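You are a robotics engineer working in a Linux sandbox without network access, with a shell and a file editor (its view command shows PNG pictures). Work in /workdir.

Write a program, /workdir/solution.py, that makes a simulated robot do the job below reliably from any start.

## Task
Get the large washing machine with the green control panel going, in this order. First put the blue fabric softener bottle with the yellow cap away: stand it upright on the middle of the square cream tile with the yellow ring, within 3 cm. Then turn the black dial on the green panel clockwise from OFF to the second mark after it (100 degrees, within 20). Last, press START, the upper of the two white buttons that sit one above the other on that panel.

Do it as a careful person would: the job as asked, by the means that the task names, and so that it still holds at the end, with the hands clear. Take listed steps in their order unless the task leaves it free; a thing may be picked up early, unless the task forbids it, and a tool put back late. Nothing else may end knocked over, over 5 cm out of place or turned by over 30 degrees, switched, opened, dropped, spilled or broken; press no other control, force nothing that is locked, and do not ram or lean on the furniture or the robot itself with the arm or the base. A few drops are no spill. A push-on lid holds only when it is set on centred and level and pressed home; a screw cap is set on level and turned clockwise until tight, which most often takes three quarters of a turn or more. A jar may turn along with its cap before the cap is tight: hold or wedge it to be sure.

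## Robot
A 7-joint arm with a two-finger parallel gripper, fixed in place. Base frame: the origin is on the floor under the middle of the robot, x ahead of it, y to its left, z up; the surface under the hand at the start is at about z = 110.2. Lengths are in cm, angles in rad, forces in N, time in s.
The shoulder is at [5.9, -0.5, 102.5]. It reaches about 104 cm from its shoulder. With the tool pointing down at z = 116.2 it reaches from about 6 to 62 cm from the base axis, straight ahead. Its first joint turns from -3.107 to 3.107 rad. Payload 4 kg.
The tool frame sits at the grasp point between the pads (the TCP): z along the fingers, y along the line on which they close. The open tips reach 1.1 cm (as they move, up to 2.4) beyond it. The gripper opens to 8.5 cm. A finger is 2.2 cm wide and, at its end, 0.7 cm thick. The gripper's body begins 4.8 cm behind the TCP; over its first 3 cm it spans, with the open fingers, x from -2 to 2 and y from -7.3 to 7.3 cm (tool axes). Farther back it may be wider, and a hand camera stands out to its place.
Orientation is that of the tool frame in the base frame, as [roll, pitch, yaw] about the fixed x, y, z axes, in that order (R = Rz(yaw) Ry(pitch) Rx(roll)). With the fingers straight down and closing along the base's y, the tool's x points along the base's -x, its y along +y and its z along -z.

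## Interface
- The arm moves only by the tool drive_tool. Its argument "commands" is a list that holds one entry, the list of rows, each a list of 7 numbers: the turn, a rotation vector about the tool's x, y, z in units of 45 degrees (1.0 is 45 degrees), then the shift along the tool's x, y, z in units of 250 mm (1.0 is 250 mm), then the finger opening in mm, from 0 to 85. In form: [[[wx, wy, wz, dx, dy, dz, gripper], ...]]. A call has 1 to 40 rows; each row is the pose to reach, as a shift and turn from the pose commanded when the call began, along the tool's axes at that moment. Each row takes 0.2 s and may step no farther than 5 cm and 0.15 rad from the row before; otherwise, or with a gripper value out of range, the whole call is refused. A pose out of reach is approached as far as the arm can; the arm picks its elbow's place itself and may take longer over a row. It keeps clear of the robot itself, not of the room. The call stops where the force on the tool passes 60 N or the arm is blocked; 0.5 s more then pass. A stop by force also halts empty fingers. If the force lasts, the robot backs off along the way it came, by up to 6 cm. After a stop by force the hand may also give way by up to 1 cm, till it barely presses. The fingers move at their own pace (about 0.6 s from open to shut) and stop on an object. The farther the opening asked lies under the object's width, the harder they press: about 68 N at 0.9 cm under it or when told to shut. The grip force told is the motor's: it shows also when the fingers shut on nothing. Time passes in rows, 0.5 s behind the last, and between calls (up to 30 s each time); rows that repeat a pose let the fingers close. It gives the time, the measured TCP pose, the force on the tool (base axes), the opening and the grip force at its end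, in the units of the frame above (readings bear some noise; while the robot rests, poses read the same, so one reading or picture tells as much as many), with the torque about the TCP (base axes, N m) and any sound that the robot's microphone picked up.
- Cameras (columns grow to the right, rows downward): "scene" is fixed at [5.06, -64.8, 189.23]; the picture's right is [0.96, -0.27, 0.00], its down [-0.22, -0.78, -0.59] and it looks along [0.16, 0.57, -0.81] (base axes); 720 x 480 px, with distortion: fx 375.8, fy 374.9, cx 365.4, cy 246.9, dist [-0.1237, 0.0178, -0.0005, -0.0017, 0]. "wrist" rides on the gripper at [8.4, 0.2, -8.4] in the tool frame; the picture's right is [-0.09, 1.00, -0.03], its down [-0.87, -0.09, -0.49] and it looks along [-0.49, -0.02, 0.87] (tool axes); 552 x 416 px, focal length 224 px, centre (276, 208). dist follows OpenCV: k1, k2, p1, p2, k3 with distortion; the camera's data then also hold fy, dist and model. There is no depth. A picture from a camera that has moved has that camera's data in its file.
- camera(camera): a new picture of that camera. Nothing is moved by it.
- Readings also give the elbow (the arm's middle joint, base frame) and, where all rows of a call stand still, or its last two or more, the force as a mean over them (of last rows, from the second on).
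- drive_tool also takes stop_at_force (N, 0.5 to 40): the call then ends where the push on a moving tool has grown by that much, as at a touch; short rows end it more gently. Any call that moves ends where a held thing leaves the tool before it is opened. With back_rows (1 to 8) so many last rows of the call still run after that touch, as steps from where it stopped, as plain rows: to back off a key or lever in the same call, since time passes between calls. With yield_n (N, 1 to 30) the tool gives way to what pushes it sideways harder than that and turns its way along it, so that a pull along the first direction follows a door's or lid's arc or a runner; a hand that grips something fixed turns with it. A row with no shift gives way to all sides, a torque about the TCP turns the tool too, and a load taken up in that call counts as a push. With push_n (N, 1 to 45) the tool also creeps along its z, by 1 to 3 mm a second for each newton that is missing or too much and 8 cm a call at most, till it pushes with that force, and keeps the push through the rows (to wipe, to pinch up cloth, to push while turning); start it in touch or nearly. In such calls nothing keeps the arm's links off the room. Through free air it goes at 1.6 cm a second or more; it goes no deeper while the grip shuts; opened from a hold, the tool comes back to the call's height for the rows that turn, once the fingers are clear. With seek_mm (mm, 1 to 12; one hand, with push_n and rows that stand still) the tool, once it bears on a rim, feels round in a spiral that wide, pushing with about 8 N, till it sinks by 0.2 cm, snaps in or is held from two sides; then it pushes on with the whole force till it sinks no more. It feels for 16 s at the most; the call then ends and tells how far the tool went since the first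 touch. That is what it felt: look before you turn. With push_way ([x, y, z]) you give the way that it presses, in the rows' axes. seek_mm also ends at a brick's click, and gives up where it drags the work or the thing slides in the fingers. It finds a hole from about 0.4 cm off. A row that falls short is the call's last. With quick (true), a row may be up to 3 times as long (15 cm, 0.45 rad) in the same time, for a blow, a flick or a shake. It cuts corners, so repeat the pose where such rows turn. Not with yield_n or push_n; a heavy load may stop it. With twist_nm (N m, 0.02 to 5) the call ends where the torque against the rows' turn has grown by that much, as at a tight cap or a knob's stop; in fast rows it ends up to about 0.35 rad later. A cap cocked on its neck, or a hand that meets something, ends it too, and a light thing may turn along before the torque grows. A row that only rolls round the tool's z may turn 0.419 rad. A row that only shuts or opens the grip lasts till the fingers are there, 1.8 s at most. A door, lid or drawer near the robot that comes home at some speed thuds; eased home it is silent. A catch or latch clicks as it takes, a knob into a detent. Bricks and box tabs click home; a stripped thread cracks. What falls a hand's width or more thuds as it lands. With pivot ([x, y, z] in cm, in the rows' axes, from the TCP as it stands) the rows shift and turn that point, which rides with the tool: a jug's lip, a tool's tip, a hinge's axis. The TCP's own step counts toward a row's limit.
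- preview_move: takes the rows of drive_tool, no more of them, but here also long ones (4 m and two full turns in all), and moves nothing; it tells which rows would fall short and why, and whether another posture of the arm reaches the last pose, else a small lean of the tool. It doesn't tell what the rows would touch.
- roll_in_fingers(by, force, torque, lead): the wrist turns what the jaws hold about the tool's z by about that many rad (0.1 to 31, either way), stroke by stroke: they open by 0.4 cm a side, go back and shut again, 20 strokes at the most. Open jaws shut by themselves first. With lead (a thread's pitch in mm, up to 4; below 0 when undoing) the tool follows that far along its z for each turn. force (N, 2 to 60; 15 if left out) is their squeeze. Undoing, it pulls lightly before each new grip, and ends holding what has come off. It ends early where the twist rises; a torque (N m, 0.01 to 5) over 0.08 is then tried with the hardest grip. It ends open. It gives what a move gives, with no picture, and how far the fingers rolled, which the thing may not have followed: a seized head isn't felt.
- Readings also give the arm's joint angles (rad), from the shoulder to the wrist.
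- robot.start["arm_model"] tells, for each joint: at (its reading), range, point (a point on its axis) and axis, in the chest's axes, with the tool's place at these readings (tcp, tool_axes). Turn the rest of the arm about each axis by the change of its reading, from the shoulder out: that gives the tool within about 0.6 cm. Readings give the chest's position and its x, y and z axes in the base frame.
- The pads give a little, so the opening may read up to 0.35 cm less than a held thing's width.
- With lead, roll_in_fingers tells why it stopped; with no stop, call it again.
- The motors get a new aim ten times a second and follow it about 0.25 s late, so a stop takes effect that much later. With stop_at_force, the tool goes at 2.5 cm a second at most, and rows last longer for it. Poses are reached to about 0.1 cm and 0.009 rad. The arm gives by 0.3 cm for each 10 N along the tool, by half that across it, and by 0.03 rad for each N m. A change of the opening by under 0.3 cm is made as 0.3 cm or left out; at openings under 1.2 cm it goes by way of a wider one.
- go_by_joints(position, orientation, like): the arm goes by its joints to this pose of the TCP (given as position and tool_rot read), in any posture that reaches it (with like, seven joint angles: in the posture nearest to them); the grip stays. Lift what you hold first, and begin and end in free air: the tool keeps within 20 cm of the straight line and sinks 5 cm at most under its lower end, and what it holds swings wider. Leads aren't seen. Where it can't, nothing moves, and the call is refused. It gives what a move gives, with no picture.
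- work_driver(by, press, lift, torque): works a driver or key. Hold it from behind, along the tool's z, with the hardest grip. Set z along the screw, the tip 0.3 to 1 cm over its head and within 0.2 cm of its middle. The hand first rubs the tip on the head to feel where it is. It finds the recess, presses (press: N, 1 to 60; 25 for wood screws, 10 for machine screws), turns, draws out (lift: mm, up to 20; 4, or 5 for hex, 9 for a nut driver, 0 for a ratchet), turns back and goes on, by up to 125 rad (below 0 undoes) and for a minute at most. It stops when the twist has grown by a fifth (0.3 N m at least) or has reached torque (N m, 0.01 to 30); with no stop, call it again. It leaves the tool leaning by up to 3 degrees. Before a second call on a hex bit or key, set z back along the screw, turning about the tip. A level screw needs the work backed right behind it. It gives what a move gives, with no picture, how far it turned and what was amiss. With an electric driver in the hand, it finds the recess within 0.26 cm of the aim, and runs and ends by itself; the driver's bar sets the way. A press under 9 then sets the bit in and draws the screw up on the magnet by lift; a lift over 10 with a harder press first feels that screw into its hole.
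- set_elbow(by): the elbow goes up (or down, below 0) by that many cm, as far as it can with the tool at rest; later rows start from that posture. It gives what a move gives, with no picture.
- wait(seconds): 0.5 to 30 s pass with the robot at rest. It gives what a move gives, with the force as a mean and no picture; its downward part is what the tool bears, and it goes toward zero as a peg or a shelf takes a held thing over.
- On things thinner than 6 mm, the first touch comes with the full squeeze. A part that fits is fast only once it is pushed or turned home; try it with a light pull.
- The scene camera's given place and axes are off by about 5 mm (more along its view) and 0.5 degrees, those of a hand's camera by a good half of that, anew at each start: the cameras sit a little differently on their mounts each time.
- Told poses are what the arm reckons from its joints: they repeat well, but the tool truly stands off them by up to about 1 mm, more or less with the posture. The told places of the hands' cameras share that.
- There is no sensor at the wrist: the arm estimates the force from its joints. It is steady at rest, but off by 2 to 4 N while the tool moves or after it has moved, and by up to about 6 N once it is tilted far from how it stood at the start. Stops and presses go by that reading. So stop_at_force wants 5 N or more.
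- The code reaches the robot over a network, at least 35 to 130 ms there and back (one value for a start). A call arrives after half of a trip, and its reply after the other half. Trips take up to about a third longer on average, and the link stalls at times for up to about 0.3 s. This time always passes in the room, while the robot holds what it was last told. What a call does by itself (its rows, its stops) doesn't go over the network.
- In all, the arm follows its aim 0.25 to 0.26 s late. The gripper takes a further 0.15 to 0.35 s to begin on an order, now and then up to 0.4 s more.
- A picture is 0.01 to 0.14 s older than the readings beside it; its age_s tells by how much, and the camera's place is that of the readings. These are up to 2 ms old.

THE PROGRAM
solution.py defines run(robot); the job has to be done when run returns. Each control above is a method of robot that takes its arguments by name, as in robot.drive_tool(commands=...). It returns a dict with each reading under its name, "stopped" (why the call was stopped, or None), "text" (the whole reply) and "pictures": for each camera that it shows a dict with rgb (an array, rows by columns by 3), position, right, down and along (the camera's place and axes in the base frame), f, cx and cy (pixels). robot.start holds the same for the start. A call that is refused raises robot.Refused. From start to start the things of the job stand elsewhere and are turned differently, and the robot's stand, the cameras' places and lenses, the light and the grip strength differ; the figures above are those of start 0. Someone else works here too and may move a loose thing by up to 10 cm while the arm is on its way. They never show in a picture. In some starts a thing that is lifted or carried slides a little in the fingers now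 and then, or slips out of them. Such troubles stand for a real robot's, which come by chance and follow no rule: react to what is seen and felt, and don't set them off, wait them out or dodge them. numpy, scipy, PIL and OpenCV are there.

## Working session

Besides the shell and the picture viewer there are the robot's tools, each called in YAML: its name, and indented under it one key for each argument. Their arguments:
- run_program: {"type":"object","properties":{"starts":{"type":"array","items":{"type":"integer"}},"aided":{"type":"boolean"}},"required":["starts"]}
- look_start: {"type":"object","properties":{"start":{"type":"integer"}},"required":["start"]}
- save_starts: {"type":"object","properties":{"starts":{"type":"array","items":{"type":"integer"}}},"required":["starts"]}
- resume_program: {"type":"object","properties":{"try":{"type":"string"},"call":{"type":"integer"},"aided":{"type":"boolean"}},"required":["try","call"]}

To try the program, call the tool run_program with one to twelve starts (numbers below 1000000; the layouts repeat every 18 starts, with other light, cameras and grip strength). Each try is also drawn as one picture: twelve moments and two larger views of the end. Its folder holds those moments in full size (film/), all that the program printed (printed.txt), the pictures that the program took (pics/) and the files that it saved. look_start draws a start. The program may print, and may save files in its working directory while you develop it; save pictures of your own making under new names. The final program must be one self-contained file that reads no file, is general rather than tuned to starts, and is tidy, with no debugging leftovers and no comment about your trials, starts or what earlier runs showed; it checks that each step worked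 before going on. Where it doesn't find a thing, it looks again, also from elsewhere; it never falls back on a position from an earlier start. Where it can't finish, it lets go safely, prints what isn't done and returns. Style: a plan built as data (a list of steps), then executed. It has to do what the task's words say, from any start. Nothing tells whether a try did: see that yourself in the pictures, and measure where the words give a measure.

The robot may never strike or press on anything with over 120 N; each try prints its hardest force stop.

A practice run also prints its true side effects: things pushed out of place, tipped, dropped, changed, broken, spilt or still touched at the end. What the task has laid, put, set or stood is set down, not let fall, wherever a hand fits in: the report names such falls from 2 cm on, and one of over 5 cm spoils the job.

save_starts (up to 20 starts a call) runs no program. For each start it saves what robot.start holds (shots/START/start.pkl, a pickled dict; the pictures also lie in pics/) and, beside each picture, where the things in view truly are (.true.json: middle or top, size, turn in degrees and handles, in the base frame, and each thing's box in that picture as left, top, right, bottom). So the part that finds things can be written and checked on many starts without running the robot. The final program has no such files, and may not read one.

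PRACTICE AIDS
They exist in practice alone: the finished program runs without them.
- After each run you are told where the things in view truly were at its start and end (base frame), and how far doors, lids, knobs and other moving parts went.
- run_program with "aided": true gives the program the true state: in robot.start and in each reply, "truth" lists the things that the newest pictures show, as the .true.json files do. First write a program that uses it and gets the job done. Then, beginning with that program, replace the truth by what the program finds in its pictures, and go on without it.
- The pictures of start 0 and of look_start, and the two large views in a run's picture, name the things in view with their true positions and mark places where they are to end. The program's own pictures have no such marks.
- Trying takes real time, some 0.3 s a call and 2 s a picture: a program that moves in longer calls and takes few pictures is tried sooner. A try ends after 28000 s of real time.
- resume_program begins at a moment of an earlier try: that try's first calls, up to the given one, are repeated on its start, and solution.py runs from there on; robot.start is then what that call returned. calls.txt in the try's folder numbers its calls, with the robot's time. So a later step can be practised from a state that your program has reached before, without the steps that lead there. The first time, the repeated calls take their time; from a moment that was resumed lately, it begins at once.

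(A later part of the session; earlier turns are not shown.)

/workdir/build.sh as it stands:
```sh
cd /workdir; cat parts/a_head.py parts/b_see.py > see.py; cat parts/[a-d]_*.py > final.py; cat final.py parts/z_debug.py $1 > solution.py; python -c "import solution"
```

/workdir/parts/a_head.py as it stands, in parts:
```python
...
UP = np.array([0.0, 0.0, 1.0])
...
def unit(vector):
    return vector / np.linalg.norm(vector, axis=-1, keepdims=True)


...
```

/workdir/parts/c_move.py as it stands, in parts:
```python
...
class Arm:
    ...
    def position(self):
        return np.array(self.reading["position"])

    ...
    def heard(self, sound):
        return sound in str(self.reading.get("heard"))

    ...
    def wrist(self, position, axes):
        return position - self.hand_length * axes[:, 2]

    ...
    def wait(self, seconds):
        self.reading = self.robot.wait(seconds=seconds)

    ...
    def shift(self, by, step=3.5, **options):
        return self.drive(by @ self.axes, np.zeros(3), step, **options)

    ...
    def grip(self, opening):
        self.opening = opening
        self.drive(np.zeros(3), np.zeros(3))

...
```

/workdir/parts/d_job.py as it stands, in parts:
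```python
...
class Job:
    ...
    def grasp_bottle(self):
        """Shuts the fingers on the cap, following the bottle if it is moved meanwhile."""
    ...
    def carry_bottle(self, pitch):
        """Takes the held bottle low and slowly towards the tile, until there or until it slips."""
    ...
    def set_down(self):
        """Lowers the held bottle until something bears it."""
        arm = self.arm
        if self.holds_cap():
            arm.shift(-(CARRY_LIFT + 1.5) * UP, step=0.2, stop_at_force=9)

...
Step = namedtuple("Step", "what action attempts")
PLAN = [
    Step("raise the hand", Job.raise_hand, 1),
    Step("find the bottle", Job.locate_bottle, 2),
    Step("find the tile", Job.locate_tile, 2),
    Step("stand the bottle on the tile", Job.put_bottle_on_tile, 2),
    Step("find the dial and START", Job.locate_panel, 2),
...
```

```bash
cd /workdir && sed -n '/locate_tile -> /,$p' runs/008_start119/log.txt | grep -v find_cap | cut -c1-250
```

```text
     locate_tile -> None cap [ 65.03   1.45 134.92] tile [ 69.79 -20.81 110.96] deck 110.039 [ 0.5  -0.75  0.  ]
     carrying_pitch -> 0.593
14 drive head_for<move<grasp_bottle<put_bottle_on t 23.1 [55.96, 1.06, 140.99] F [-0.8, 2.4, -4.0] w 8.52 0.0 q [-0.   -0.09 -0.01  1.2  -0.01  1.06  0.01]   
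15 cam wrist look<grasp_bottle<put_bottle_on_tile
     see_cap -> [ 64.98   1.47 134.93]
16 drive head_for<move<grasp_bottle<put_bottle_on t 25.3 [65.07, 1.49, 134.26] F [-0.1, 4.1, -2.4] w 8.52 0.1 q [ 0.    0.07 -0.02  1.27  0.    0.82  0.  ]   
17 cam wrist look<grasp_bottle<put_bottle_on_tile
     see_cap -> [ 64.9    1.42 134.81]
18 drive grip<grasp_bottle<put_bottle_on_tile t 27.3 [65.02, 1.44, 134.43] F [-0.8, 2.0, -1.6] w 4.84 86.8 q [ 0.    0.07 -0.02  1.27  0.01  0.83 -0.  ]   
19 cam wrist look<carry_bottle<put_bottle_on_tile
     see_cap -> [ 65.03   1.76 134.8 ]
     cap_in_hand -> [0.01 0.32 0.37]
20 drive shift<carry_bottle<put_bottle_on_tile t 29.7 [64.93, 1.34, 137.63] F [-1.0, 2.1, -0.1] w 4.88 85.0 q [ 0.    0.08 -0.02  1.17  0.    0.9  -0.  ]   
21 cam wrist look<carry_bottle<put_bottle_on_tile
     see_cap -> [ 64.8    1.67 135.56]
     cap_in_hand -> [-0.13  0.33 -2.07]
22 drive shift<set_down<put_bottle_on_tile t 31.4 [64.78, 1.33, 137.65] F [-1.2, 3.1, -7.1] w 4.88 85.0 q [ 0.    0.07 -0.02  1.18  0.    0.9  -0.  ]  stopped in row 5: the force on the tool changed by as much as was aske 
23 drive grip<let_go<put_bottle_on_tile t 33.7 [64.78, 1.43, 137.65] F [-2.3, 3.9, -3.7] w 8.52 0.1 q [ 0.01  0.07 -0.02  1.18  0.01  0.89 -0.01]   
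24 drive shift<let_go<put_bottle_on_tile t 35.9 [55.83, 1.24, 144.03] F [-0.4, 3.9, -4.1] w 8.52 0.0 q [ 0.   -0.07 -0.02  1.09  0.    1.12 -0.  ]   
25 cam wrist look<put_bottle_on_tile
     see_cap -> [ 65.01   1.55 135.24]
26 cam scene look<put_bottle_on_tile
     find_ring -> ([ 70.29 -21.56 110.96], 0.966)
     find_ring -> ([ 69.54 -20.81 110.96], 0.569)
     carrying_pitch -> 0.593
27 drive head_for<move<grasp_bottle<put_bottle_on t 37.0 [56.0, 1.31, 141.22] F [-0.2, 3.1, -4.3] w 8.52 0.0 q [ 0.   -0.09 -0.01  1.2  -0.01  1.05  0.01]   
28 cam wrist look<grasp_bottle<put_bottle_on_tile
     see_cap -> [ 65.14   1.55 135.08]
29 drive head_for<move<grasp_bottle<put_bottle_on t 39.3 [65.13, 1.6, 134.64] F [-0.8, 3.2, -0.4] w 8.52 0.0 q [ 0.01  0.07 -0.02  1.26  0.    0.83  0.  ]   
30 cam wrist look<grasp_bottle<put_bottle_on_tile
     see_cap -> [ 65.12   1.52 134.85]
31 drive grip<grasp_bottle<put_bottle_on_tile t 41.4 [65.06, 1.47, 134.68] F [0.2, 1.0, 0.4] w 4.84 87.7 q [ 0.01  0.07 -0.02  1.26  0.01  0.83 -0.01]   
32 cam wrist look<carry_bottle<put_bottle_on_tile
     see_cap -> [ 65.15   1.84 134.87]
     cap_in_hand -> [0.09 0.37 0.19]
33 drive shift<carry_bottle<put_bottle_on_tile t 43.8 [65.11, 1.61, 137.13] F [0.9, 3.5, -12.5] w 4.84 87.4 q [ 0.01  0.09 -0.02  1.15  0.01  0.93 -0.01]   
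34 cam wrist look<carry_bottle<put_bottle_on_tile
     see_cap -> [ 65.18   1.94 137.33]
     cap_in_hand -> [0.07 0.33 0.2 ]
35 cam scene look<carry_bottle<put_bottle_on_tile
     find_ring -> ([ 70.29 -21.56 110.96], 0.967)
     find_ring -> ([ 69.54 -20.81 110.96], 0.777)
36 drive head_for<carry_bottle<put_bottle_on_tile t 46.0 [66.69, -5.99, 137.3] F [-1.1, 3.1, -13.4] w 4.84 87.3 q [-0.07  0.13  0.04  1.11 -0.03  0.92  0.02]   
37 cam wrist look<carry_bottle<put_bottle_on_tile
     see_cap -> [ 66.84  -5.56 137.57]
     cap_in_hand -> [0.15 0.43 0.27]
38 cam scene look<carry_bottle<put_bottle_on_tile
     find_ring -> ([ 70.29 -21.56 110.96], 0.967)
     find_ring -> ([ 70.04 -13.81 110.96], 0.000)
39 drive head_for<carry_bottle<put_bottle_on_tile t 48.3 [68.24, -13.28, 137.27] F [-0.6, 5.7, -13.4] w 4.84 87.7 q [-0.15  0.2   0.1   1.02 -0.05  0.95  0.04]   
40 cam wrist look<carry_bottle<put_bottle_on_tile
     see_cap -> [ 68.42 -12.95 137.46]
     cap_in_hand -> [0.18 0.33 0.19]
41 cam scene look<carry_bottle<put_bottle_on_tile
     find_ring -> ([ 70.29 -21.56 110.96], 0.943)
     find_ring -> ([ 73.29 -20.06 110.96], 0.000)
42 drive head_for<carry_bottle<put_bottle_on_tile t 50.6 [69.76, -20.92, 137.32] F [-0.6, 3.8, -14.7] w 4.84 87.2 q [-0.24  0.3   0.14  0.88 -0.08  0.99  0.04]   
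43 cam wrist look<carry_bottle<put_bottle_on_tile
     see_cap -> [ 69.94 -20.63 137.51]
     cap_in_hand -> [0.18 0.29 0.19]
44 cam scene look<carry_bottle<put_bottle_on_tile
     find_ring -> ([ 69.79 -21.31 110.96], 0.208)
     find_ring -> ([ 76.79 -28.06 110.96], 0.000)
45 drive shift<set_down<put_bottle_on_tile t 54.1 [69.7, -20.89, 135.52] F [-1.2, 4.4, -8.1] w 4.84 87.4 q [-0.23  0.27  0.14  0.98 -0.08  0.91  0.04]  stopped in row 14: the force on the tool changed by as much as was ask 
46 drive grip<let_go<put_bottle_on_tile t 56.6 [69.71, -20.88, 135.42] F [-0.9, 3.9, -1.5] w 8.52 0.1 q [-0.23  0.27  0.14  0.99 -0.08  0.9   0.04]   
47 drive shift<let_go<put_bottle_on_tile t 58.9 [61.32, -18.03, 141.94] F [-0.7, 5.5, -1.3] w 8.52 0.1 q [-0.21  0.11  0.14  0.97 -0.04  1.08  0.02]   
48 cam wrist look<put_bottle_on_tile
     see_cap -> [ 69.9  -20.5  135.86]
49 cam scene look<put_bottle_on_tile
     find_ring -> ([ 82.29 -14.56 110.96], 0.000)
     find_ring -> ([ 81.79 -32.31 110.96], 0.000)
     put_bottle_on_tile -> None cap [ 69.9  -20.5  135.86] tile [ 69.79 -20.81 110.96] deck 110.039 [ 0.5  -0.75  0.  ]
50 drive head_for<rise<locate_panel t 60.0 [61.26, -18.02, 142.9] F [-1.1, 5.2, -2.2] w 8.52 0.0 q [-0.21  0.12  0.14  0.92 -0.04  1.12  0.02]   
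51 cam wrist look<locate_panel
     find_panel -> ([ 93.47   2.29 111.74], 0.026)
52 drive head_for<move<locate_panel t 62.0 [61.46, 1.5, 143.92] F [-2.3, 5.2, -3.6] w 8.52 0.1 q [-0.02 -0.03 -0.04  1.2  -0.    0.84  0.  ]   
53 drive head_for<move<raise_elbow<locate_panel t 62.8 [61.55, 1.4, 143.96] F [-2.0, 5.0, -3.0] w 8.52 0.0 q [-0.02 -0.03 -0.04  1.19 -0.01  0.84  0.01]   
54 cam wrist look<locate_panel
     find_panel -> ([ 92.97   2.28 111.74], 0.026)
     find_controls -> (T[ 95.08  23.54 119.07] s1.000 n1, T[ 95.73  -8.85 120.42] s1.000 n1, T[ 93.68  -8.91 114.78] s1.000 n1)
55 drive head_for<move<sight_controls<locate_pane t 65.0 [71.84, 10.02, 128.2] F [-2.3, 2.9, -2.7] w 8.52 0.1 q [ 0.42  0.16  0.21  1.58  0.7   0.25 -0.78]   
56 cam wrist look<sight_controls<locate_panel
     fit_controls -> None (T[ 95.28  24.   118.87] s0.977 n2, T[ 96.13  -9.01 120.02] s0.994 n2, T[ 94.03  -9.02 114.43] s0.995 n2) [-0.94 -0.02  0.34]
57 drive head_for<move<sight_controls<locate_pane t 66.7 [72.06, 10.1, 127.82] F [-1.8, 4.0, -3.9] w 8.52 0.0 q [ 0.32  0.17  0.09  1.57  0.78  0.26 -0.32]   
58 cam wrist look<sight_controls<locate_panel
     fit_controls -> None (T[ 95.37  23.67 118.59] s0.981 n3, T[ 96.22  -9.44 119.71] s0.999 n3, T[ 94.12  -9.45 114.09] s0.997 n3) [-0.94 -0.03  0.35]
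59 drive head_for<move<sight_controls<locate_pane t 69.2 [72.34, 9.72, 127.82] F [-1.8, 2.7, -3.9] w 8.52 0.0 q [ 0.48  0.18  0.31  1.57  0.54  0.23 -1.16]   
60 cam wrist look<sight_controls<locate_panel
     fit_controls -> None (T[ 95.26  23.49 118.55] s0.977 n4, T[ 96.16  -9.55 119.6 ] s1.001 n4, T[ 94.08  -9.59 113.97] s0.998 n4) [-0.94 -0.03  0.35]
     locate_panel -> None cap [ 69.9  -20.5  135.86] tile [ 69.79 -20.81 110.96] deck 110.039 [ 0.5  -0.75  0.  ]
61 drive head_for<move<sight_controls<turn_dial t 71.8 [85.84, 23.05, 122.0] F [-1.7, 3.7, -3.8] w 8.52 0.0 q [ 0.62  0.63  0.44  1.1   0.38  0.31 -1.55]   
62 cam wrist look<sight_controls<turn_dial
     fit_controls -> None (T[ 95.02  23.4  118.65] s0.974 n5, T[ 96.13  -9.5  119.63] s1.001 n4, T[ 94.06  -9.55 114.01] s0.998 n4) [-0.94 -0.04  0.35]
63 drive head_for<move<sight_controls<turn_dial t 75.6 [85.61, 23.07, 122.07] F [-0.4, 5.4, -2.7] w 8.52 0.0 q [ 0.44  0.6   0.08  1.11  0.91  0.39 -0.17]   
64 cam wrist look<sight_controls<turn_dial
     fit_controls -> None (T[ 95.05  23.42 118.6 ] s0.972 n6, T[ 95.64  -9.13 119.99] s0.990 n5, T[ 94.36  -9.64 113.82] s1.003 n5) [-0.94 -0.04  0.35]
65 drive head_for<move<turn_dial t 77.5 [91.81, 23.32, 119.81] F [-1.4, 3.7, -4.5] w 8.52 0.1 q [ 0.35  0.78 -0.04  0.85  0.83  0.44  0.  ]   
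66 drive shift<grip_dial<turn_dial t 80.8 [94.89, 23.27, 118.94] F [-7.3, 3.3, -1.6] w 8.56 2.5 q [ 0.32  0.88 -0.09  0.68  0.79  0.49  0.09]   
67 drive grip<stand_clear t 81.6 [94.89, 23.27, 118.94] F [-7.1, 3.4, -2.0] w 8.56 2.7 q [ 0.32  0.88 -0.09  0.68  0.79  0.49  0.09]   
68 drive shift<stand_clear t 83.0 [84.04, 22.87, 122.7] F [0.0, 3.4, -3.2] w 8.52 0.0 q [ 0.44  0.56  0.06  1.16  0.94  0.39 -0.18]   
69 drive head_for<move<sight_controls<turn_dial t 86.5 [85.72, 23.16, 122.1] F [-2.0, 3.5, -4.8] w 8.52 0.2 q [ 0.61  0.62  0.41  1.1   0.43  0.31 -1.59]   
70 cam wrist look<sight_controls<turn_dial
     fit_controls -> None (T[ 95.02  23.42 118.61] s0.973 n7, T[ 95.54  -9.08 120.05] s0.989 n5, T[ 94.37  -9.65 113.8 ] s1.004 n5) [-0.94 -0.04  0.35]
71 drive head_for<move<sight_controls<turn_dial t 90.4 [85.61, 22.96, 122.08] F [-0.5, 4.0, -3.9] w 8.52 0.1 q [ 0.43  0.6   0.05  1.1   0.94  0.4  -0.17]   
72 cam wrist look<sight_controls<turn_dial
     fit_controls -> None (T[ 95.02  23.41 118.62] s0.968 n8, T[ 94.59  -8.47 120.65] s0.974 n6, T[ 94.61  -9.72 113.67] s1.007 n6) [-0.94 -0.04  0.35]
73 drive head_for<move<turn_dial t 91.6 [91.79, 23.2, 119.86] F [-0.9, 4.4, -3.3] w 8.52 0.1 q [ 0.34  0.78 -0.06  0.85  0.85  0.45 -0.01]   
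74 drive shift<grip_dial<turn_dial t 95.6 [94.8, 23.4, 118.84] F [-3.6, 3.3, -2.2] w 8.56 0.3 q [ 0.32  0.88 -0.09  0.7   0.82  0.48  0.06]  stopped in row 14: the force on the tool changed by as much as was ask 
75 drive shift<grip_dial<turn_dial t 96.7 [93.51, 23.36, 119.18] F [-1.2, 3.1, -3.3] w 8.52 0.1 q [ 0.33  0.83 -0.08  0.77  0.83  0.46  0.03]   
76 drive grip<grip_dial<turn_dial t 98.6 [93.4, 23.31, 119.21] F [-1.2, -0.8, -0.7] w 5.33 88.6 q [ 0.34  0.83 -0.06  0.78  0.84  0.45  0.01]   
77 drive roll<stroke_dial<turn_dial t 99.6 [93.24, 23.33, 119.3] F [-10.1, 0.3, -3.8] w 5.24 82.2 q [ 0.35  0.83 -0.04  0.78  0.79  0.45 -0.13]   
78 drive roll<stroke_dial<turn_dial t 100.5 [93.09, 23.29, 119.33] F [-16.0, -1.3, -3.5] w 5.12 74.1 q [ 0.36  0.82  0.    0.79  0.75  0.44 -0.3 ]   
79 drive roll<stroke_dial<turn_dial t 102.0 [92.88, 23.31, 119.46] F [-23.1, 3.1, -4.4] w 5.04 81.8 q [ 0.38  0.82  0.04  0.79  0.7   0.44 -0.44]   
80 drive roll<stroke_dial<turn_dial t 103.0 [92.75, 23.29, 119.49] F [-24.7, 3.2, -4.7] w 4.96 76.3 q [ 0.39  0.81  0.07  0.8   0.66  0.43 -0.6 ]   
81 drive roll<stroke_dial<turn_dial t 103.9 [92.63, 23.3, 119.56] F [-29.8, 1.5, -4.2] w 4.88 69.6 q [ 0.4   0.81  0.11  0.81  0.61  0.42 -0.75] click  
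82 drive roll<stroke_dial<turn_dial t 104.9 [92.5, 23.3, 119.61] F [-32.5, 0.2, -5.1] w 4.8 62.8 q [ 0.41  0.8   0.14  0.8   0.56  0.42 -0.88]   
83 drive roll<stroke_dial<turn_dial t 106.3 [92.38, 23.27, 119.66] F [-34.3, 1.1, -2.4] w 4.72 46.8 q [ 0.43  0.8   0.18  0.82  0.5   0.41 -1.04]   
84 drive roll<stroke_dial<turn_dial t 107.8 [92.25, 23.24, 119.71] F [-38.9, -7.0, -5.3] w 4.63 48.5 q [ 0.44  0.8   0.22  0.83  0.45  0.39 -1.18]   
85 drive roll<stroke_dial<turn_dial t 108.9 [92.2, 23.22, 119.72] F [-36.6, 1.9, -0.3] w 4.6 43.7 q [ 0.46  0.8   0.26  0.83  0.4   0.39 -1.32]   
86 drive roll<stroke_dial<turn_dial t 109.8 [92.15, 23.22, 119.73] F [-39.1, -2.2, -2.9] w 4.56 42.1 q [ 0.48  0.8   0.3   0.83  0.34  0.38 -1.48]   
87 drive roll<stroke_dial<turn_dial t 110.7 [92.14, 23.22, 119.75] F [-37.5, -1.6, 0.6] w 4.56 40.7 q [ 0.48  0.8   0.31  0.82  0.32  0.39 -1.52] click  
88 drive grip<turn_dial t 113.3 [92.04, 23.23, 119.79] F [-0.5, 4.7, -2.0] w 8.52 0.1 q [ 0.49  0.79  0.32  0.83  0.31  0.4  -1.53]   
89 drive shift<turn_dial t 114.9 [89.78, 23.11, 120.41] F [-1.0, 3.9, -4.2] w 8.47 0.2 q [ 0.53  0.73  0.36  0.96  0.33  0.33 -1.56]   
90 drive head_for<move<turn_dial t 115.8 [87.59, 23.08, 121.45] F [-0.9, 3.9, -3.0] w 8.52 0.2 q [ 0.58  0.67  0.41  1.04  0.38  0.31 -1.54]   
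91 cam wrist look<turn_dial
     read_pointer -> 1.676
     turn_dial -> None
92 drive head_for<move<press_start t 118.0 [81.87, 22.82, 123.5] F [-1.9, 3.4, -3.1] w 8.47 0.2 q [ 0.61  0.51  0.31  1.23  0.71  0.32 -0.93]   
93 drive grip<press_start t 119.4 [81.86, 22.85, 123.52] F [-2.1, 3.5, -2.9] w 0.0 68.7 q [ 0.61  0.51  0.31  1.23  0.71  0.32 -0.93]   
     pressing_yaw -> -0.349
94 drive head_for<move<sight_controls<press_start t 121.6 [82.06, -4.47, 125.46] F [-1.2, 3.7, -3.2] w 0.0 69.5 q [ 0.33  0.44  0.39  1.3   0.63  0.33 -0.86]   
95 cam wrist look<sight_controls<press_start
     fit_controls -> None (T[ 94.7   23.41 118.75] s0.973 n8, T[ 94.73  -8.96 120.53] s0.969 n7, T[ 93.9   -9.57 113.98] s1.006 n7) [-0.94 -0.04  0.35]
96 drive head_for<move<sight_controls<press_start t 122.8 [86.7, -6.52, 123.7] F [-2.0, 4.2, -0.8] w 0.0 68.5 q [ 0.2   0.55  0.29  1.16  0.58  0.33 -0.79]   
97 cam wrist look<sight_controls<press_start
     fit_controls -> None (T[ 94.66  23.41 118.77] s0.975 n8, T[ 94.91  -9.1  120.41] s0.957 n8, T[ 93.79  -9.61 114.01] s0.999 n8) [-0.94 -0.04  0.35]
98 drive head_for<move<press_start t 124.3 [89.82, -9.05, 122.17] F [-0.7, 3.2, -2.1] w 0.0 68.0 q [ 0.11  0.63  0.24  1.06  0.55  0.32 -0.74]   
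99 drive head_for<move<press_start t 125.3 [91.81, -8.93, 121.55] F [-0.8, 4.0, -1.4] w 0.0 68.5 q [ 0.09  0.69  0.21  0.97  0.53  0.34 -0.72]   
100 drive press<press_start t 126.7 [93.67, -8.93, 120.77] F [-1.0, 4.8, -1.5] w 0.0 69.0 q [ 0.07  0.75  0.18  0.88  0.51  0.39 -0.68]   
101 drive shift<press_start t 127.6 [91.25, -8.99, 121.67] F [-1.1, 4.6, -3.6] w 0.0 68.9 q [ 0.09  0.68  0.21  1.    0.53  0.34 -0.71]   
102 drive head_for<move<press_start t 129.1 [80.6, -4.53, 125.95] F [0.4, 4.1, -2.9] w 0.0 68.8 q [ 0.36  0.4   0.43  1.34  0.65  0.32 -0.87]   
103 cam wrist look<is_running<press_start
104 wait wait<is_running<press_start t 130.9 [80.65, -4.56, 125.92] F [0.4, 4.3, -3.0] w 0.0 68.7 q [ 0.36  0.4   0.43  1.34  0.65  0.33 -0.87]   
105 cam wrist look<is_running<press_start
     display_changed -> False
106 wait wait<is_running<press_start t 132.6 [80.65, -4.56, 125.92] F [0.4, 4.2, -3.1] w 0.0 68.8 q [ 0.36  0.4   0.43  1.34  0.65  0.33 -0.87]   
107 cam wrist look<is_running<press_start
     display_changed -> False
108 drive head_for<move<press_start t 134.8 [89.84, -8.96, 122.37] F [1.0, 4.5, -2.8] w 0.0 68.8 q [ 0.11  0.63  0.24  1.06  0.52  0.31 -0.7 ]   
109 drive head_for<move<press_start t 135.8 [91.79, -9.04, 121.51] F [0.0, 3.5, -2.8] w 0.0 68.5 q [ 0.09  0.69  0.21  0.98  0.5   0.34 -0.68]   
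110 drive press<press_start t 137.2 [94.08, -9.0, 120.62] F [-1.6, 4.9, -1.9] w 0.0 68.7 q [ 0.07  0.76  0.19  0.87  0.49  0.38 -0.66]   
111 drive shift<press_start t 138.1 [91.71, -9.0, 121.55] F [-0.6, 4.4, -1.7] w 0.0 68.9 q [ 0.09  0.69  0.22  0.98  0.5   0.34 -0.68]   
112 drive head_for<move<press_start t 139.5 [80.56, -4.63, 125.97] F [0.5, 5.1, -2.5] w 0.0 68.9 q [ 0.38  0.4   0.46  1.35  0.62  0.31 -0.86]   
113 cam wrist look<is_running<press_start
114 wait wait<is_running<press_start t 141.2 [80.58, -4.6, 125.92] F [0.7, 5.3, -2.6] w 0.0 68.7 q [ 0.38  0.4   0.46  1.35  0.62  0.32 -0.86]   
115 cam wrist look<is_running<press_start
     display_changed -> True
     press_start -> None
```

```bash
cd /workdir && for d in runs/008_start*; do echo $d $(grep -m1 "locate_bottle ->" $d/log.txt | cut -c30-60) $(grep -m2 "see_cap" $d/log.txt | cut -c16-) '|' $(grep "grip<grip_dial" $d/log.txt | grep -oE "w [0-9.]+ [0-9.]+") $(grep "roll<stroke" $d/log.txt | tail -1 | grep -oE "F \[[^]]*\] w [0-9.]+ [0-9.]+") $(grep -c "roll<stroke" $d/log.txt) '|' $(grep "press<press" $d/log.txt | grep -oE "F \[[^]]*\]|click"); done
cat > parts/h_drop.py <<'EOF'

def _hook(L):
    def exp(self):
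        arm = self.arm
        pitch = self.grasp_bottle()
        self.carry_bottle(pitch)
        self.set_down()
        z0 = arm.position.copy()
        edge = arm.robot.start['position'][1] > 0
        if edge:
            arm.shift(0.6 * UP); arm.shift(6 * unit((self.cap - self.tile) * [1, 1, 0]), step=1.0); self.set_down()
            z0 = arm.position.copy()
        for gap in (0.3, 0.5, 0.7, 0.9, 1.2, 1.5, 1.8):
            arm.shift(gap * UP, step=0.3); arm.wait(0.5)
            up = arm.position[2] - z0[2]; f = arm.reading['ft_force']
            arm.grip(5.5)
            print('edge', edge, 'gap', gap, round(up, 2), f, '->', round(arm.position[2] - z0[2], 2), arm.reading['ft_force'], arm.reading.get('heard'))
            if arm.heard('crash'): break
            arm.shift(z0 - arm.position, step=0.5)
            arm.grip(0.0)
    PLAN[3:] = [Step('exp', exp, 1)]
EOF
sh build.sh parts/h_drop.py; grep -h "^1 drive" runs/008_start*/log.txt | cut -c1-70
```

```text
runs/008_start108 p [ 70.73 -16.64 135.44] tile N [ 70.73 -16.6 135.35] [ 70.62 -16.64 135.3 ] | w 5.24 45.4 F [-25.1, 4.5, 2.0] w 4.73 27.2 11 | F [-6.0, 5.7, 1.6] click
runs/008_start109 p [ 76.87 6.09 135.99] tile N [ 76.87 5.88 136.23] [ 76.81 5.84 136.28] | w 5.36 28.6 F [-16.1, -4.4, 0.5] w 5.08 27.8 10 | F [-10.6, -1.4, -1.8] click
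runs/008_start111 p [ 60.04 -57.86 134.74] tile N [ 59.86 -57.78 134.52] [ 59.99 -57.99 134.14] | w 5.4 51.7 F [-15.4, 8.9, -0.7] w 5.04 47.5 11 | F [-13.0, 12.0, -0.6] click
runs/008_start112 p [ 58.2 54.31 135.32] tile N [ 57.89 54.05 135.33] [ 57.98 54.01 135.17] | w 5.36 58.6 F [-7.0, -5.5, -1.2] w 5.24 54.7 10 | F [-9.2, -6.7, -1.5] click
runs/008_start113 p [ 66.77 0.51 135.15] tile N [ 66.42 0.52 135.49] [ 66.36 0.49 135.48] | w 5.37 46.7 F [-20.4, -4.1, 1.3] w 4.96 36.8 10 | F [-18.0, 1.0, -0.8] click
runs/008_start116 p [ 69.63 -8.39 135.52] tile N [ 69.67 -8.39 135.35] [ 69.71 -8.47 135.16] | w 5.41 37.2 F [-3.4, -4.3, 4.1] w 5.29 36.4 10 | F [-14.6, -0.4, 5.1] click
runs/008_start118 p [ 83.27 4.7 135.21] tile N [ 82.8 4.74 135.51] [ 83.05 4.85 135.29] | w 5.12 38.6 F [-17.1, -8.5, 2.3] w 5.01 24.2 11 | F [-16.1, -1.3, 1.9] click
runs/008_start119 p [ 65.03 1.45 134.92] tile N [ 64.98 1.47 134.93] [ 64.9 1.42 134.81] | w 5.33 88.6 F [-37.5, -1.6, 0.6] w 4.56 40.7 11 | F [-1.0, 4.8, -1.5] F [-1.6, 4.9, -1.9]
runs/008_start120 p [ 59.34 52.97 134.73] tile N [ 59.08 52.86 134.6 ] [ 59.08 52.88 134.5 ] | w 5.31 75.8 F [-5.5, -7.6, 1.5] w 5.04 71.2 10 | F [-5.3, -10.3, 0.4] click
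runs/008_start121 p [ 47.76 33.45 135.71] tile N [ 47.75 33.49 135.76] [ 47.6 33.4 135.74] | w 5.16 53.6 F [-2.5, -8.0, 2.2] w 5.01 54.5 10 | F [-3.5, -8.1, 0.0] click
runs/008_start122 p [ 76.42 -4.21 135.3 ] tile N [ 76.69 -4.36 135.13] [ 76.71 -4.38 134.97] | w 5.18 79.7 F [-7.5, -3.2, 3.9] w 4.99 76.2 11 | F [-8.0, -1.7, 0.2]
runs/008_start123 p [ 79.33 -24.02 135.01] tile N [ 79.61 -24.05 134.8 ] [ 79.79 -24.09 134.54] | w 5.4 86.9 F [-3.7, -5.4, 3.3] w 5.37 84.5 10 | F [-15.2, 0.7, 2.9]
1 drive shift<raise_hand t 1.2 [36.89, -5.33, 120.83] F [-0.9, 0.3, -1
1 drive shift<raise_hand t 1.2 [49.77, 1.44, 120.84] F [0.1, -1.3, -0.
1 drive shift<raise_hand t 1.2 [49.09, 7.73, 120.88] F [1.2, -0.6, -0.
1 drive shift<raise_hand t 1.2 [48.19, -12.49, 120.94] F [-0.6, -0.3, 
1 drive shift<raise_hand t 1.2 [37.38, -1.3, 120.87] F [-1.2, 0.7, -0.
1 drive shift<raise_hand t 1.1 [37.24, -2.88, 120.9] F [0.3, 0.1, -0.1
1 drive shift<raise_hand t 1.2 [37.4, 0.06, 120.88] F [-0.7, -1.7, -0.
1 drive shift<raise_hand t 1.2 [37.3, -0.12, 121.0] F [-0.3, 1.9, -0.3
1 drive shift<raise_hand t 1.2 [48.12, -12.9, 121.0] F [-0.7, -0.6, 0.
1 drive shift<raise_hand t 1.2 [48.8, -10.16, 120.91] F [0.6, -0.6, 0.
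1 drive shift<raise_hand t 1.3 [37.3, -0.87, 120.91] F [-2.4, -1.3, -0
1 drive shift<raise_hand t 1.1 [37.09, -4.85, 120.9] F [0.3, 0.0, 0.5]
```

run_program:
  starts: [109,113,111,116]
  aided: true

```text
start 109: the program ran to its end; ended at 100 s after 72 calls; force stops 0; side effects: softener/cap is still touched; picture: runs/009_start109/film.png
truly, at the start (base frame, cm): fabric softener middle [76.7, 5.7, 124.5], turned -92.0 degrees; glazed wall tile middle [70.6, -18.5, 111.8], turned -162.0 degrees; large washer cycle dial middle [92.5, 25.8, 120.3], turned to 0.0 degrees (shut 0.0, open 250.0); large washer start button middle [96.7, -7.0, 121.0], slid to -0.0 (shut 0.0, open 0.3); large washer lid middle [63.6, -2.9, 110.8], turned to -0.0 degrees (shut 0.0, open 100.0); enamel dish middle [63.5, 17.8, 113.1], turned 132.0 degrees; lid middle [76.7, 5.7, 136.2], turned -92.0 degrees
truly, at the end (base frame, cm): fabric softener middle [72.9, -12.8, 125.4], turned -116.0 degrees; glazed wall tile middle [70.2, -18.9, 111.8], turned -162.0 degrees; large washer start button middle [96.7, -7.0, 121.0], slid to -0.0 (shut 0.0, open 0.3); lid middle [72.9, -12.7, 137.1], turned -115.0 degrees; large washer lid middle [63.6, -2.9, 110.8], turned to -0.0 degrees (shut 0.0, open 100.0); large washer extra rinse button middle [94.6, -7.2, 115.3], slid to -0.0 (shut 0.0, open 0.3); hanging rag middle [98.5, -6.2, 157.2], its own corners [[102.8, -6.1, 142.6], [93.9, -4.3, 141.9], [93.0, -5.8, 143.0], [102.4, -6.7, 142.0]], 8% lying open; large washer temperature button middle [93.0, 12.8, 115.8], slid to -0.0 (shut 0.0, open 0.3); clothespin jaw middle [90.9, -5.5, 170.7], turned to -0.0 degrees (shut 0.0, open 14.0); enamel dish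 middle [63.5, 17.8, 113.1], turned 132.0 degrees; plastic clothespin middle [91.0, -4.7, 170.6], turned -57.0 degrees; clothespin jaw middle [92.5, -5.8, 170.6], turned to -0.0 degrees (shut 0.0, open 14.0)
truly, parts that move: large washer cycle dial turns from 0 (shut) to 250 (open) degrees: 0 at the start, 0 to 0 on the way, 0 at the end; large washer start button slides from 0 (shut) to 3 (open) mm: -0 at the start, -0 to -0 on the way, -0 at the end; large washer lid turns from 0 (shut) to 100 (open) degrees: -0 at the start, -0 to -0 on the way, -0 at the end; clothespin jaw turns from 0 (shut) to 14 (open) degrees: -0 at the start, -0 to -0 on the way, -0 at the end; clothespin jaw turns from 0 (shut) to 14 (open) degrees: -0 at the start, -0 to -0 on the way, -0 at the end; large washer extra rinse button slides from 0 (shut) to 3 (open) mm: -0 at the start, -0 to -0 on the way, -0 at the end; large washer temperature button slides from 0 (shut) to 3 (open) mm: -0 at the start, -0 to -0 on the way, -0 at the end
edge True gap 0.3 0.16 [-3.3, -2.3, -12.0] -> 0.13 [-2.9, -1.2, -2.3] None
edge True gap 0.5 0.23 [-2.8, -1.1, -12.8] -> 0.3 [-0.9, -1.5, -2.3] None
edge True gap 0.7 0.54 [-1.8, -1.3, -12.8] -> 0.54 [-2.3, -1.2, -2.9] None
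edge True gap 0.9 1.13 [-2.8, -1.5, -12.5] -> 1.38 [-3.6, -2.8, -1.3] None
edge True gap 1.2 1.08 [-2.4, -1.1, -12.1] -> 1.09 [-3.5, -1.7, -0.9] None
edge True gap 1.5 1.56 [-1.7, -2.3, -12.3] -> 1.34 [-3.1, -3.2, -1.2] None
edge True gap 1.8 2.04 [-1.2, -2.2, -12.6] -> 2.0 [-4.2, -1.4, -0.9] None
Done: the bottle is on the tile, the dial is set and the machine is running.

start 113: the program ran to its end; ended at 87 s after 69 calls; force stops 0; side effects: softener is still touched; softener/cap is still touched; picture: runs/009_start113/film.png
truly, at the start (base frame, cm): fabric softener middle [65.8, 0.3, 124.3], turned -111.0 degrees; glazed wall tile middle [71.3, -27.7, 111.6], turned -175.0 degrees; large washer cycle dial middle [93.2, 20.2, 120.2], turned to 0.0 degrees (shut 0.0, open 250.0); large washer start button middle [93.4, -12.8, 120.8], slid to -0.0 (shut 0.0, open 0.3); large washer lid middle [61.0, -4.9, 110.7], turned to -0.0 degrees (shut 0.0, open 100.0); lid middle [65.8, 0.3, 136.0], turned -111.0 degrees; enamel dish middle [78.0, 13.1, 113.0], turned 143.0 degrees
truly, at the end (base frame, cm): fabric softener middle [72.7, -27.9, 125.2], turned -129.0 degrees; glazed wall tile middle [71.3, -27.7, 111.6], turned -175.0 degrees; large washer start button middle [93.4, -12.8, 120.8], slid to -0.0 (shut 0.0, open 0.3); lid middle [72.7, -27.9, 136.9], turned -127.0 degrees; large washer extra rinse button middle [91.3, -12.8, 115.1], slid to -0.0 (shut 0.0, open 0.3); hanging rag middle [95.3, -12.2, 157.0], its own corners [[99.5, -12.6, 142.4], [91.0, -9.9, 141.8], [89.8, -11.2, 142.8], [99.1, -13.2, 141.8]], 8% lying open; large washer lid middle [61.0, -4.9, 110.7], turned to -0.0 degrees (shut 0.0, open 100.0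); clothespin jaw middle [87.8, -10.7, 170.5], turned to -0.0 degrees (shut 0.0, open 14.0); clothespin jaw middle [89.3, -11.1, 170.4], turned to -0.0 degrees (shut 0.0, open 14.0)
truly, parts that move: large washer cycle dial turns from 0 (shut) to 250 (open) degrees: 0 at the start, 0 to 0 on the way, 0 at the end; large washer start button slides from 0 (shut) to 3 (open) mm: -0 at the start, -0 to -0 on the way, -0 at the end; large washer lid turns from 0 (shut) to 100 (open) degrees: -0 at the start, -0 to -0 on the way, -0 at the end; clothespin jaw turns from 0 (shut) to 14 (open) degrees: -0 at the start, -0 to -0 on the way, -0 at the end; clothespin jaw turns from 0 (shut) to 14 (open) degrees: -0 at the start, -0 to -0 on the way, -0 at the end; large washer temperature button slides from 0 (shut) to 3 (open) mm: -0 at the start, -0 to -0 on the way, -0 at the end; large washer extra rinse button slides from 0 (shut) to 3 (open) mm: -0 at the start, -0 to -0 on the way, -0 at the end
edge False gap 0.3 0.17 [-0.7, -2.0, -13.3] -> 0.02 [-0.1, 0.5, -0.2] None
edge False gap 0.5 0.19 [-0.6, -1.5, -11.4] -> 0.34 [1.3, -0.1, -1.1] None
edge False gap 0.7 0.53 [0.6, -0.2, -13.1] -> 0.62 [-0.6, -1.4, -2.2] None
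edge False gap 0.9 0.79 [0.8, 0.2, -11.2] -> 0.85 [0.1, 1.5, 0.1] None
edge False gap 1.2 1.54 [0.6, -1.0, -12.5] -> 1.53 [-1.3, -2.0, 1.5] None
edge False gap 1.5 1.57 [-1.7, 0.2, -14.4] -> 1.38 [-0.8, -0.5, -0.2] None
edge False gap 1.8 1.91 [-1.0, 1.0, -13.2] -> 1.83 [-2.6, -1.1, -0.4] None
Done: the bottle is on the tile, the dial is set and the machine is running.

start 111: the program ran to its end; ended at 103 s after 76 calls; force stops 0; side effects: softener tipped; wall tile was pushed out of place; picture: runs/009_start111/film.png
truly, at the start (base frame, cm): fabric softener middle [59.1, -57.8, 122.9], turned -152.0 degrees; glazed wall tile middle [20.2, -60.3, 110.2], turned 143.0 degrees; large washer cycle dial middle [80.0, -51.9, 118.8], turned to 0.0 degrees (shut 0.0, open 250.0); large washer start button middle [57.1, -75.6, 119.4], slid to -0.0 (shut 0.0, open 0.3); black cabinet right door middle [81.0, -8.6, 110.4], turned to 0.0 degrees (shut 0.0, open 80.0)
truly, at the end (base frame, cm): fabric softener middle [26.2, -75.1, 113.0], turned -170.0 degrees; glazed wall tile middle [11.0, -59.2, 110.2], turned 156.0 degrees; large washer cycle dial middle [80.0, -51.9, 118.8], turned to 0.0 degrees (shut 0.0, open 250.0); large washer start button middle [57.1, -75.6, 119.4], slid to -0.0 (shut 0.0, open 0.3); large washer lid middle [39.5, -47.3, 109.3], turned to -0.0 degrees (shut 0.0, open 100.0); lid middle [28.2, -86.7, 113.0], turned -170.0 degrees; large washer extra rinse button middle [55.7, -74.2, 113.7], slid to -0.0 (shut 0.0, open 0.3); hanging rag middle [58.9, -76.6, 155.6], its own corners [[61.6, -79.8, 141.0], [57.4, -71.8, 140.4], [55.7, -72.0, 141.4], [60.9, -79.9, 140.4]], 8% lying open; enamel dish middle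 [54.0, -37.1, 111.6], turned 166.0 degrees; clothespin jaw middle [54.6, -70.2, 169.1], turned to -0.0 degrees (shut 0.0, open 14.0)
truly, parts that move: large washer cycle dial turns from 0 (shut) to 250 (open) degrees: 0 at the start, 0 to 0 on the way, 0 at the end; large washer start button slides from 0 (shut) to 3 (open) mm: -0 at the start, -0 to -0 on the way, -0 at the end; black cabinet right door turns from 0 (shut) to 80 (open) degrees: 0 at the start, 0 to 0 on the way, 0 at the end; clothespin jaw turns from 0 (shut) to 14 (open) degrees: -0 at the start, -0 to -0 on the way, -0 at the end; large washer lid turns from 0 (shut) to 100 (open) degrees: -0 at the start, -0 to -0 on the way, -0 at the end; large washer temperature button slides from 0 (shut) to 3 (open) mm: -0 at the start, -0 to -0 on the way, -0 at the end; large washer extra rinse button slides from 0 (shut) to 3 (open) mm: -0 at the start, -0 to -0 on the way, -0 at the end
edge True gap 0.3 0.25 [-2.4, -2.6, -13.7] -> 0.17 [-1.9, -1.1, -1.6] None
edge True gap 0.5 0.3 [-1.7, -1.0, -12.1] -> 0.36 [-2.1, -1.6, -2.5] None
edge True gap 0.7 0.61 [-2.1, -1.3, -13.3] -> 0.73 [-3.1, -1.6, -2.1] None
edge True gap 0.9 0.96 [-2.0, -2.2, -12.9] -> 1.13 [-2.5, -3.0, -1.6] None
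edge True gap 1.2 1.07 [-1.9, -2.6, -13.5] -> 1.21 [-1.9, -2.1, -1.7] None
edge True gap 1.5 1.35 [-2.0, -1.4, -13.1] -> 1.46 [-1.5, -2.4, -1.5] None
edge True gap 1.8 1.83 [-1.8, -2.0, -13.1] -> 1.65 [-0.6, -2.2, -1.8] None
Done: the bottle is on the tile, the dial is set and the machine is running.

start 116: the program ran to its end; ended at 83 s after 69 calls; force stops 0; side effects: softener/cap is still touched; picture: runs/009_start116/film.png
truly, at the start (base frame, cm): fabric softener middle [69.6, -8.6, 123.3], turned -89.0 degrees; glazed wall tile middle [50.1, -30.9, 110.6], turned -163.0 degrees; large washer cycle dial middle [95.5, 17.3, 119.2], turned to 0.0 degrees (shut 0.0, open 250.0); large washer start button middle [96.2, -15.7, 119.8], slid to -0.0 (shut 0.0, open 0.3); enamel dish middle [53.5, 14.2, 112.0], turned -146.0 degrees; large washer lid middle [63.7, -8.1, 109.7], turned to -0.0 degrees (shut 0.0, open 100.0); lid middle [69.6, -8.6, 135.0], turned -89.0 degrees
truly, at the end (base frame, cm): fabric softener middle [50.8, -31.4, 124.3], turned -113.0 degrees; glazed wall tile middle [50.0, -31.0, 110.6], turned -163.0 degrees; large washer cycle dial middle [95.5, 17.3, 119.2], turned to 0.0 degrees (shut 0.0, open 250.0); large washer start button middle [96.2, -15.7, 119.8], slid to -0.0 (shut 0.0, open 0.3); lid middle [50.8, -31.5, 136.0], turned -112.0 degrees; large washer lid middle [63.7, -8.1, 109.7], turned to -0.0 degrees (shut 0.0, open 100.0)
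truly, parts that move: large washer cycle dial turns from 0 (shut) to 250 (open) degrees: 0 at the start, 0 to 0 on the way, 0 at the end; large washer start button slides from 0 (shut) to 3 (open) mm: -0 at the start, -0 to -0 on the way, -0 at the end; large washer lid turns from 0 (shut) to 100 (open) degrees: -0 at the start, -0 to -0 on the way, -0 at the end; clothespin jaw turns from 0 (shut) to 14 (open) degrees: 6.9 at the start, 6.9 to 6.9 on the way, 6.9 at the end; clothespin jaw turns from 0 (shut) to 14 (open) degrees: 6.9 at the start, 6.9 to 6.9 on the way, 6.9 at the end; large washer extra rinse button slides from 0 (shut) to 3 (open) mm: -0 at the start, -0 to -0 on the way, -0 at the end; large washer temperature button slides from 0 (shut) to 3 (open) mm: -0 at the start, -0 to -0 on the way, -0 at the end; clothespin jaw turns from 0 (shut) to 14 (open) degrees: 6.9 at the start, 6.9 to 6.9 on the way, 6.9 at the end
edge False gap 0.3 0.27 [1.8, -1.4, -8.4] -> 0.31 [1.6, -2.2, 3.4] None
edge False gap 0.5 0.31 [0.7, -1.8, -8.9] -> 0.32 [1.0, -1.8, 4.0] None
edge False gap 0.7 0.62 [1.1, -1.4, -8.9] -> 0.54 [1.6, -2.0, 2.9] None
edge False gap 0.9 1.11 [1.4, -2.7, -8.6] -> 1.23 [2.9, -0.4, 3.7] None
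edge False gap 1.2 1.22 [0.9, -2.4, -8.7] -> 1.37 [2.7, -0.5, 3.7] None
edge False gap 1.5 1.31 [0.4, -1.3, -9.6] -> 1.51 [2.6, -1.2, 3.0] None
edge False gap 1.8 1.61 [1.6, -2.5, -10.0] -> 1.74 [2.6, -1.3, 3.9] None
Done: the bottle is on the tile, the dial is set and the machine is running.
```

```bash
cd /workdir && cat geo.py mont.py; python - <<'EOF'
import glob, cv2, numpy as np
tiles=[]
for d in sorted(glob.glob('runs/00[78]_start*')):
    f=sorted(glob.glob(d+'/pics/*wrist.png'))[-1]
    im=cv2.imread(f)[120:270,200:440]
    im=cv2.resize(im,None,fx=1.6,fy=1.6,interpolation=cv2.INTER_CUBIC)
    cv2.putText(im,d[9:],(5,18),0,0.6,(0,0,255),2); tiles.append(im)
cv2.imwrite('m.png',np.vstack([np.hstack(tiles[i:i+4]) for i in range(0,16,4)]))
EOF
```

```text
import numpy as np, cv2, pickle, json
from PIL import Image
def proj(c,P):
    P=np.asarray(P,float)-np.array(c['position'])
    z=P@np.array(c['along']); x=P@np.array(c['right'])/z; y=P@np.array(c['down'])/z
    if 'dist' in c:
        k1,k2,p1,p2,k3=c['dist']; r=x*x+y*y; g=1+k1*r+k2*r*r+k3*r**3
        x,y=x*g+2*p1*x*y+p2*(r+2*x*x), y*g+p1*(r+2*y*y)+2*p2*x*y
    return np.stack([c['f']*x+c['cx'],c.get('fy',c['f'])*y+c['cy']],-1)
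def rect(c,o,u,v,ur,vr,res,grid=True,gamma=1):
    U,V=np.meshgrid(np.arange(ur[0],ur[1],1/res),np.arange(vr[1],vr[0],-1/res))
    q=proj(c,np.array(o)+U[...,None]*u+V[...,None]*v).astype('f4')
    im=cv2.remap(c['rgb'],q[...,0],q[...,1],cv2.INTER_CUBIC)
    im=(255*(im/255)**gamma).astype('uint8')
    if grid:
        im[::res,::2]=(255,0,0); im[::2,::res]=(255,0,0)
        im[int(vr[1]*res)%(5*res)::5*res]=(255,0,255); im[:,int(-ur[0]*res)%(5*res)::5*res]=(255,0,255)
    return im
def load(f):
    c=json.load(open(f[:-4]+'.json')); c={k:(np.array(v) if isinstance(v,list) else v) for k,v in c.items()}
    c['rgb']=np.array(Image.open(f).convert('RGB')); return c
def ray(c,px):
    K=np.array([[c['f'],0,c['cx']],[0,c.get('fy',c['f']),c['cy']],[0,0,1.]])
    q=cv2.undistortPoints(np.array(px,float).reshape(-1,1,2),K,np.array(c.get('dist',np.zeros(5)),float))[:,0]
    d=q[:,:1]*c['right']+q[:,1:]*c['down']+c['along']; return (d/np.linalg.norm(d,axis=1,keepdims=True))[0]
def tri(obs):
    A=np.zeros((3,3));b=np.zeros(3)
    for c,px in obs:
        d=ray(c,px);M=np.eye(3)-np.outer(d,d);A+=M;b+=M@c['position']
    return np.linalg.solve(A,b)
def shot(s): return pickle.load(open(f'/workdir/shots/{s}/start.pkl','rb'))
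def truth(s): return {o['name']:o for o in json.load(open(f'/workdir/shots/{s}/pics/000_scene.true.json'))['things']}
import sys
from PIL import Image, ImageDraw
def mont(files,out,cols=3,scale=1.0,label=True):
    ims=[Image.open(f).convert('RGB') if isinstance(f,str) else Image.fromarray(f) for f in files]
    w=int(max(i.width for i in ims)*scale);h=int(max(i.height for i in ims)*scale)
    M=Image.new('RGB',(w*cols,h*((len(ims)+cols-1)//cols)))
    for k,i in enumerate(ims):
        i=i.resize((int(i.width*scale),int(i.height*scale)),Image.LANCZOS)
        if label and isinstance(files[k],str): ImageDraw.Draw(i).text((2,2),files[k][-40:],fill=(255,0,255))
        M.paste(i,((k%cols)*w,(k//cols)*h))
    M.save(out)
if __name__=='__main__':
    mont(sys.argv[4:],sys.argv[1],int(sys.argv[2]),float(sys.argv[3]))
```

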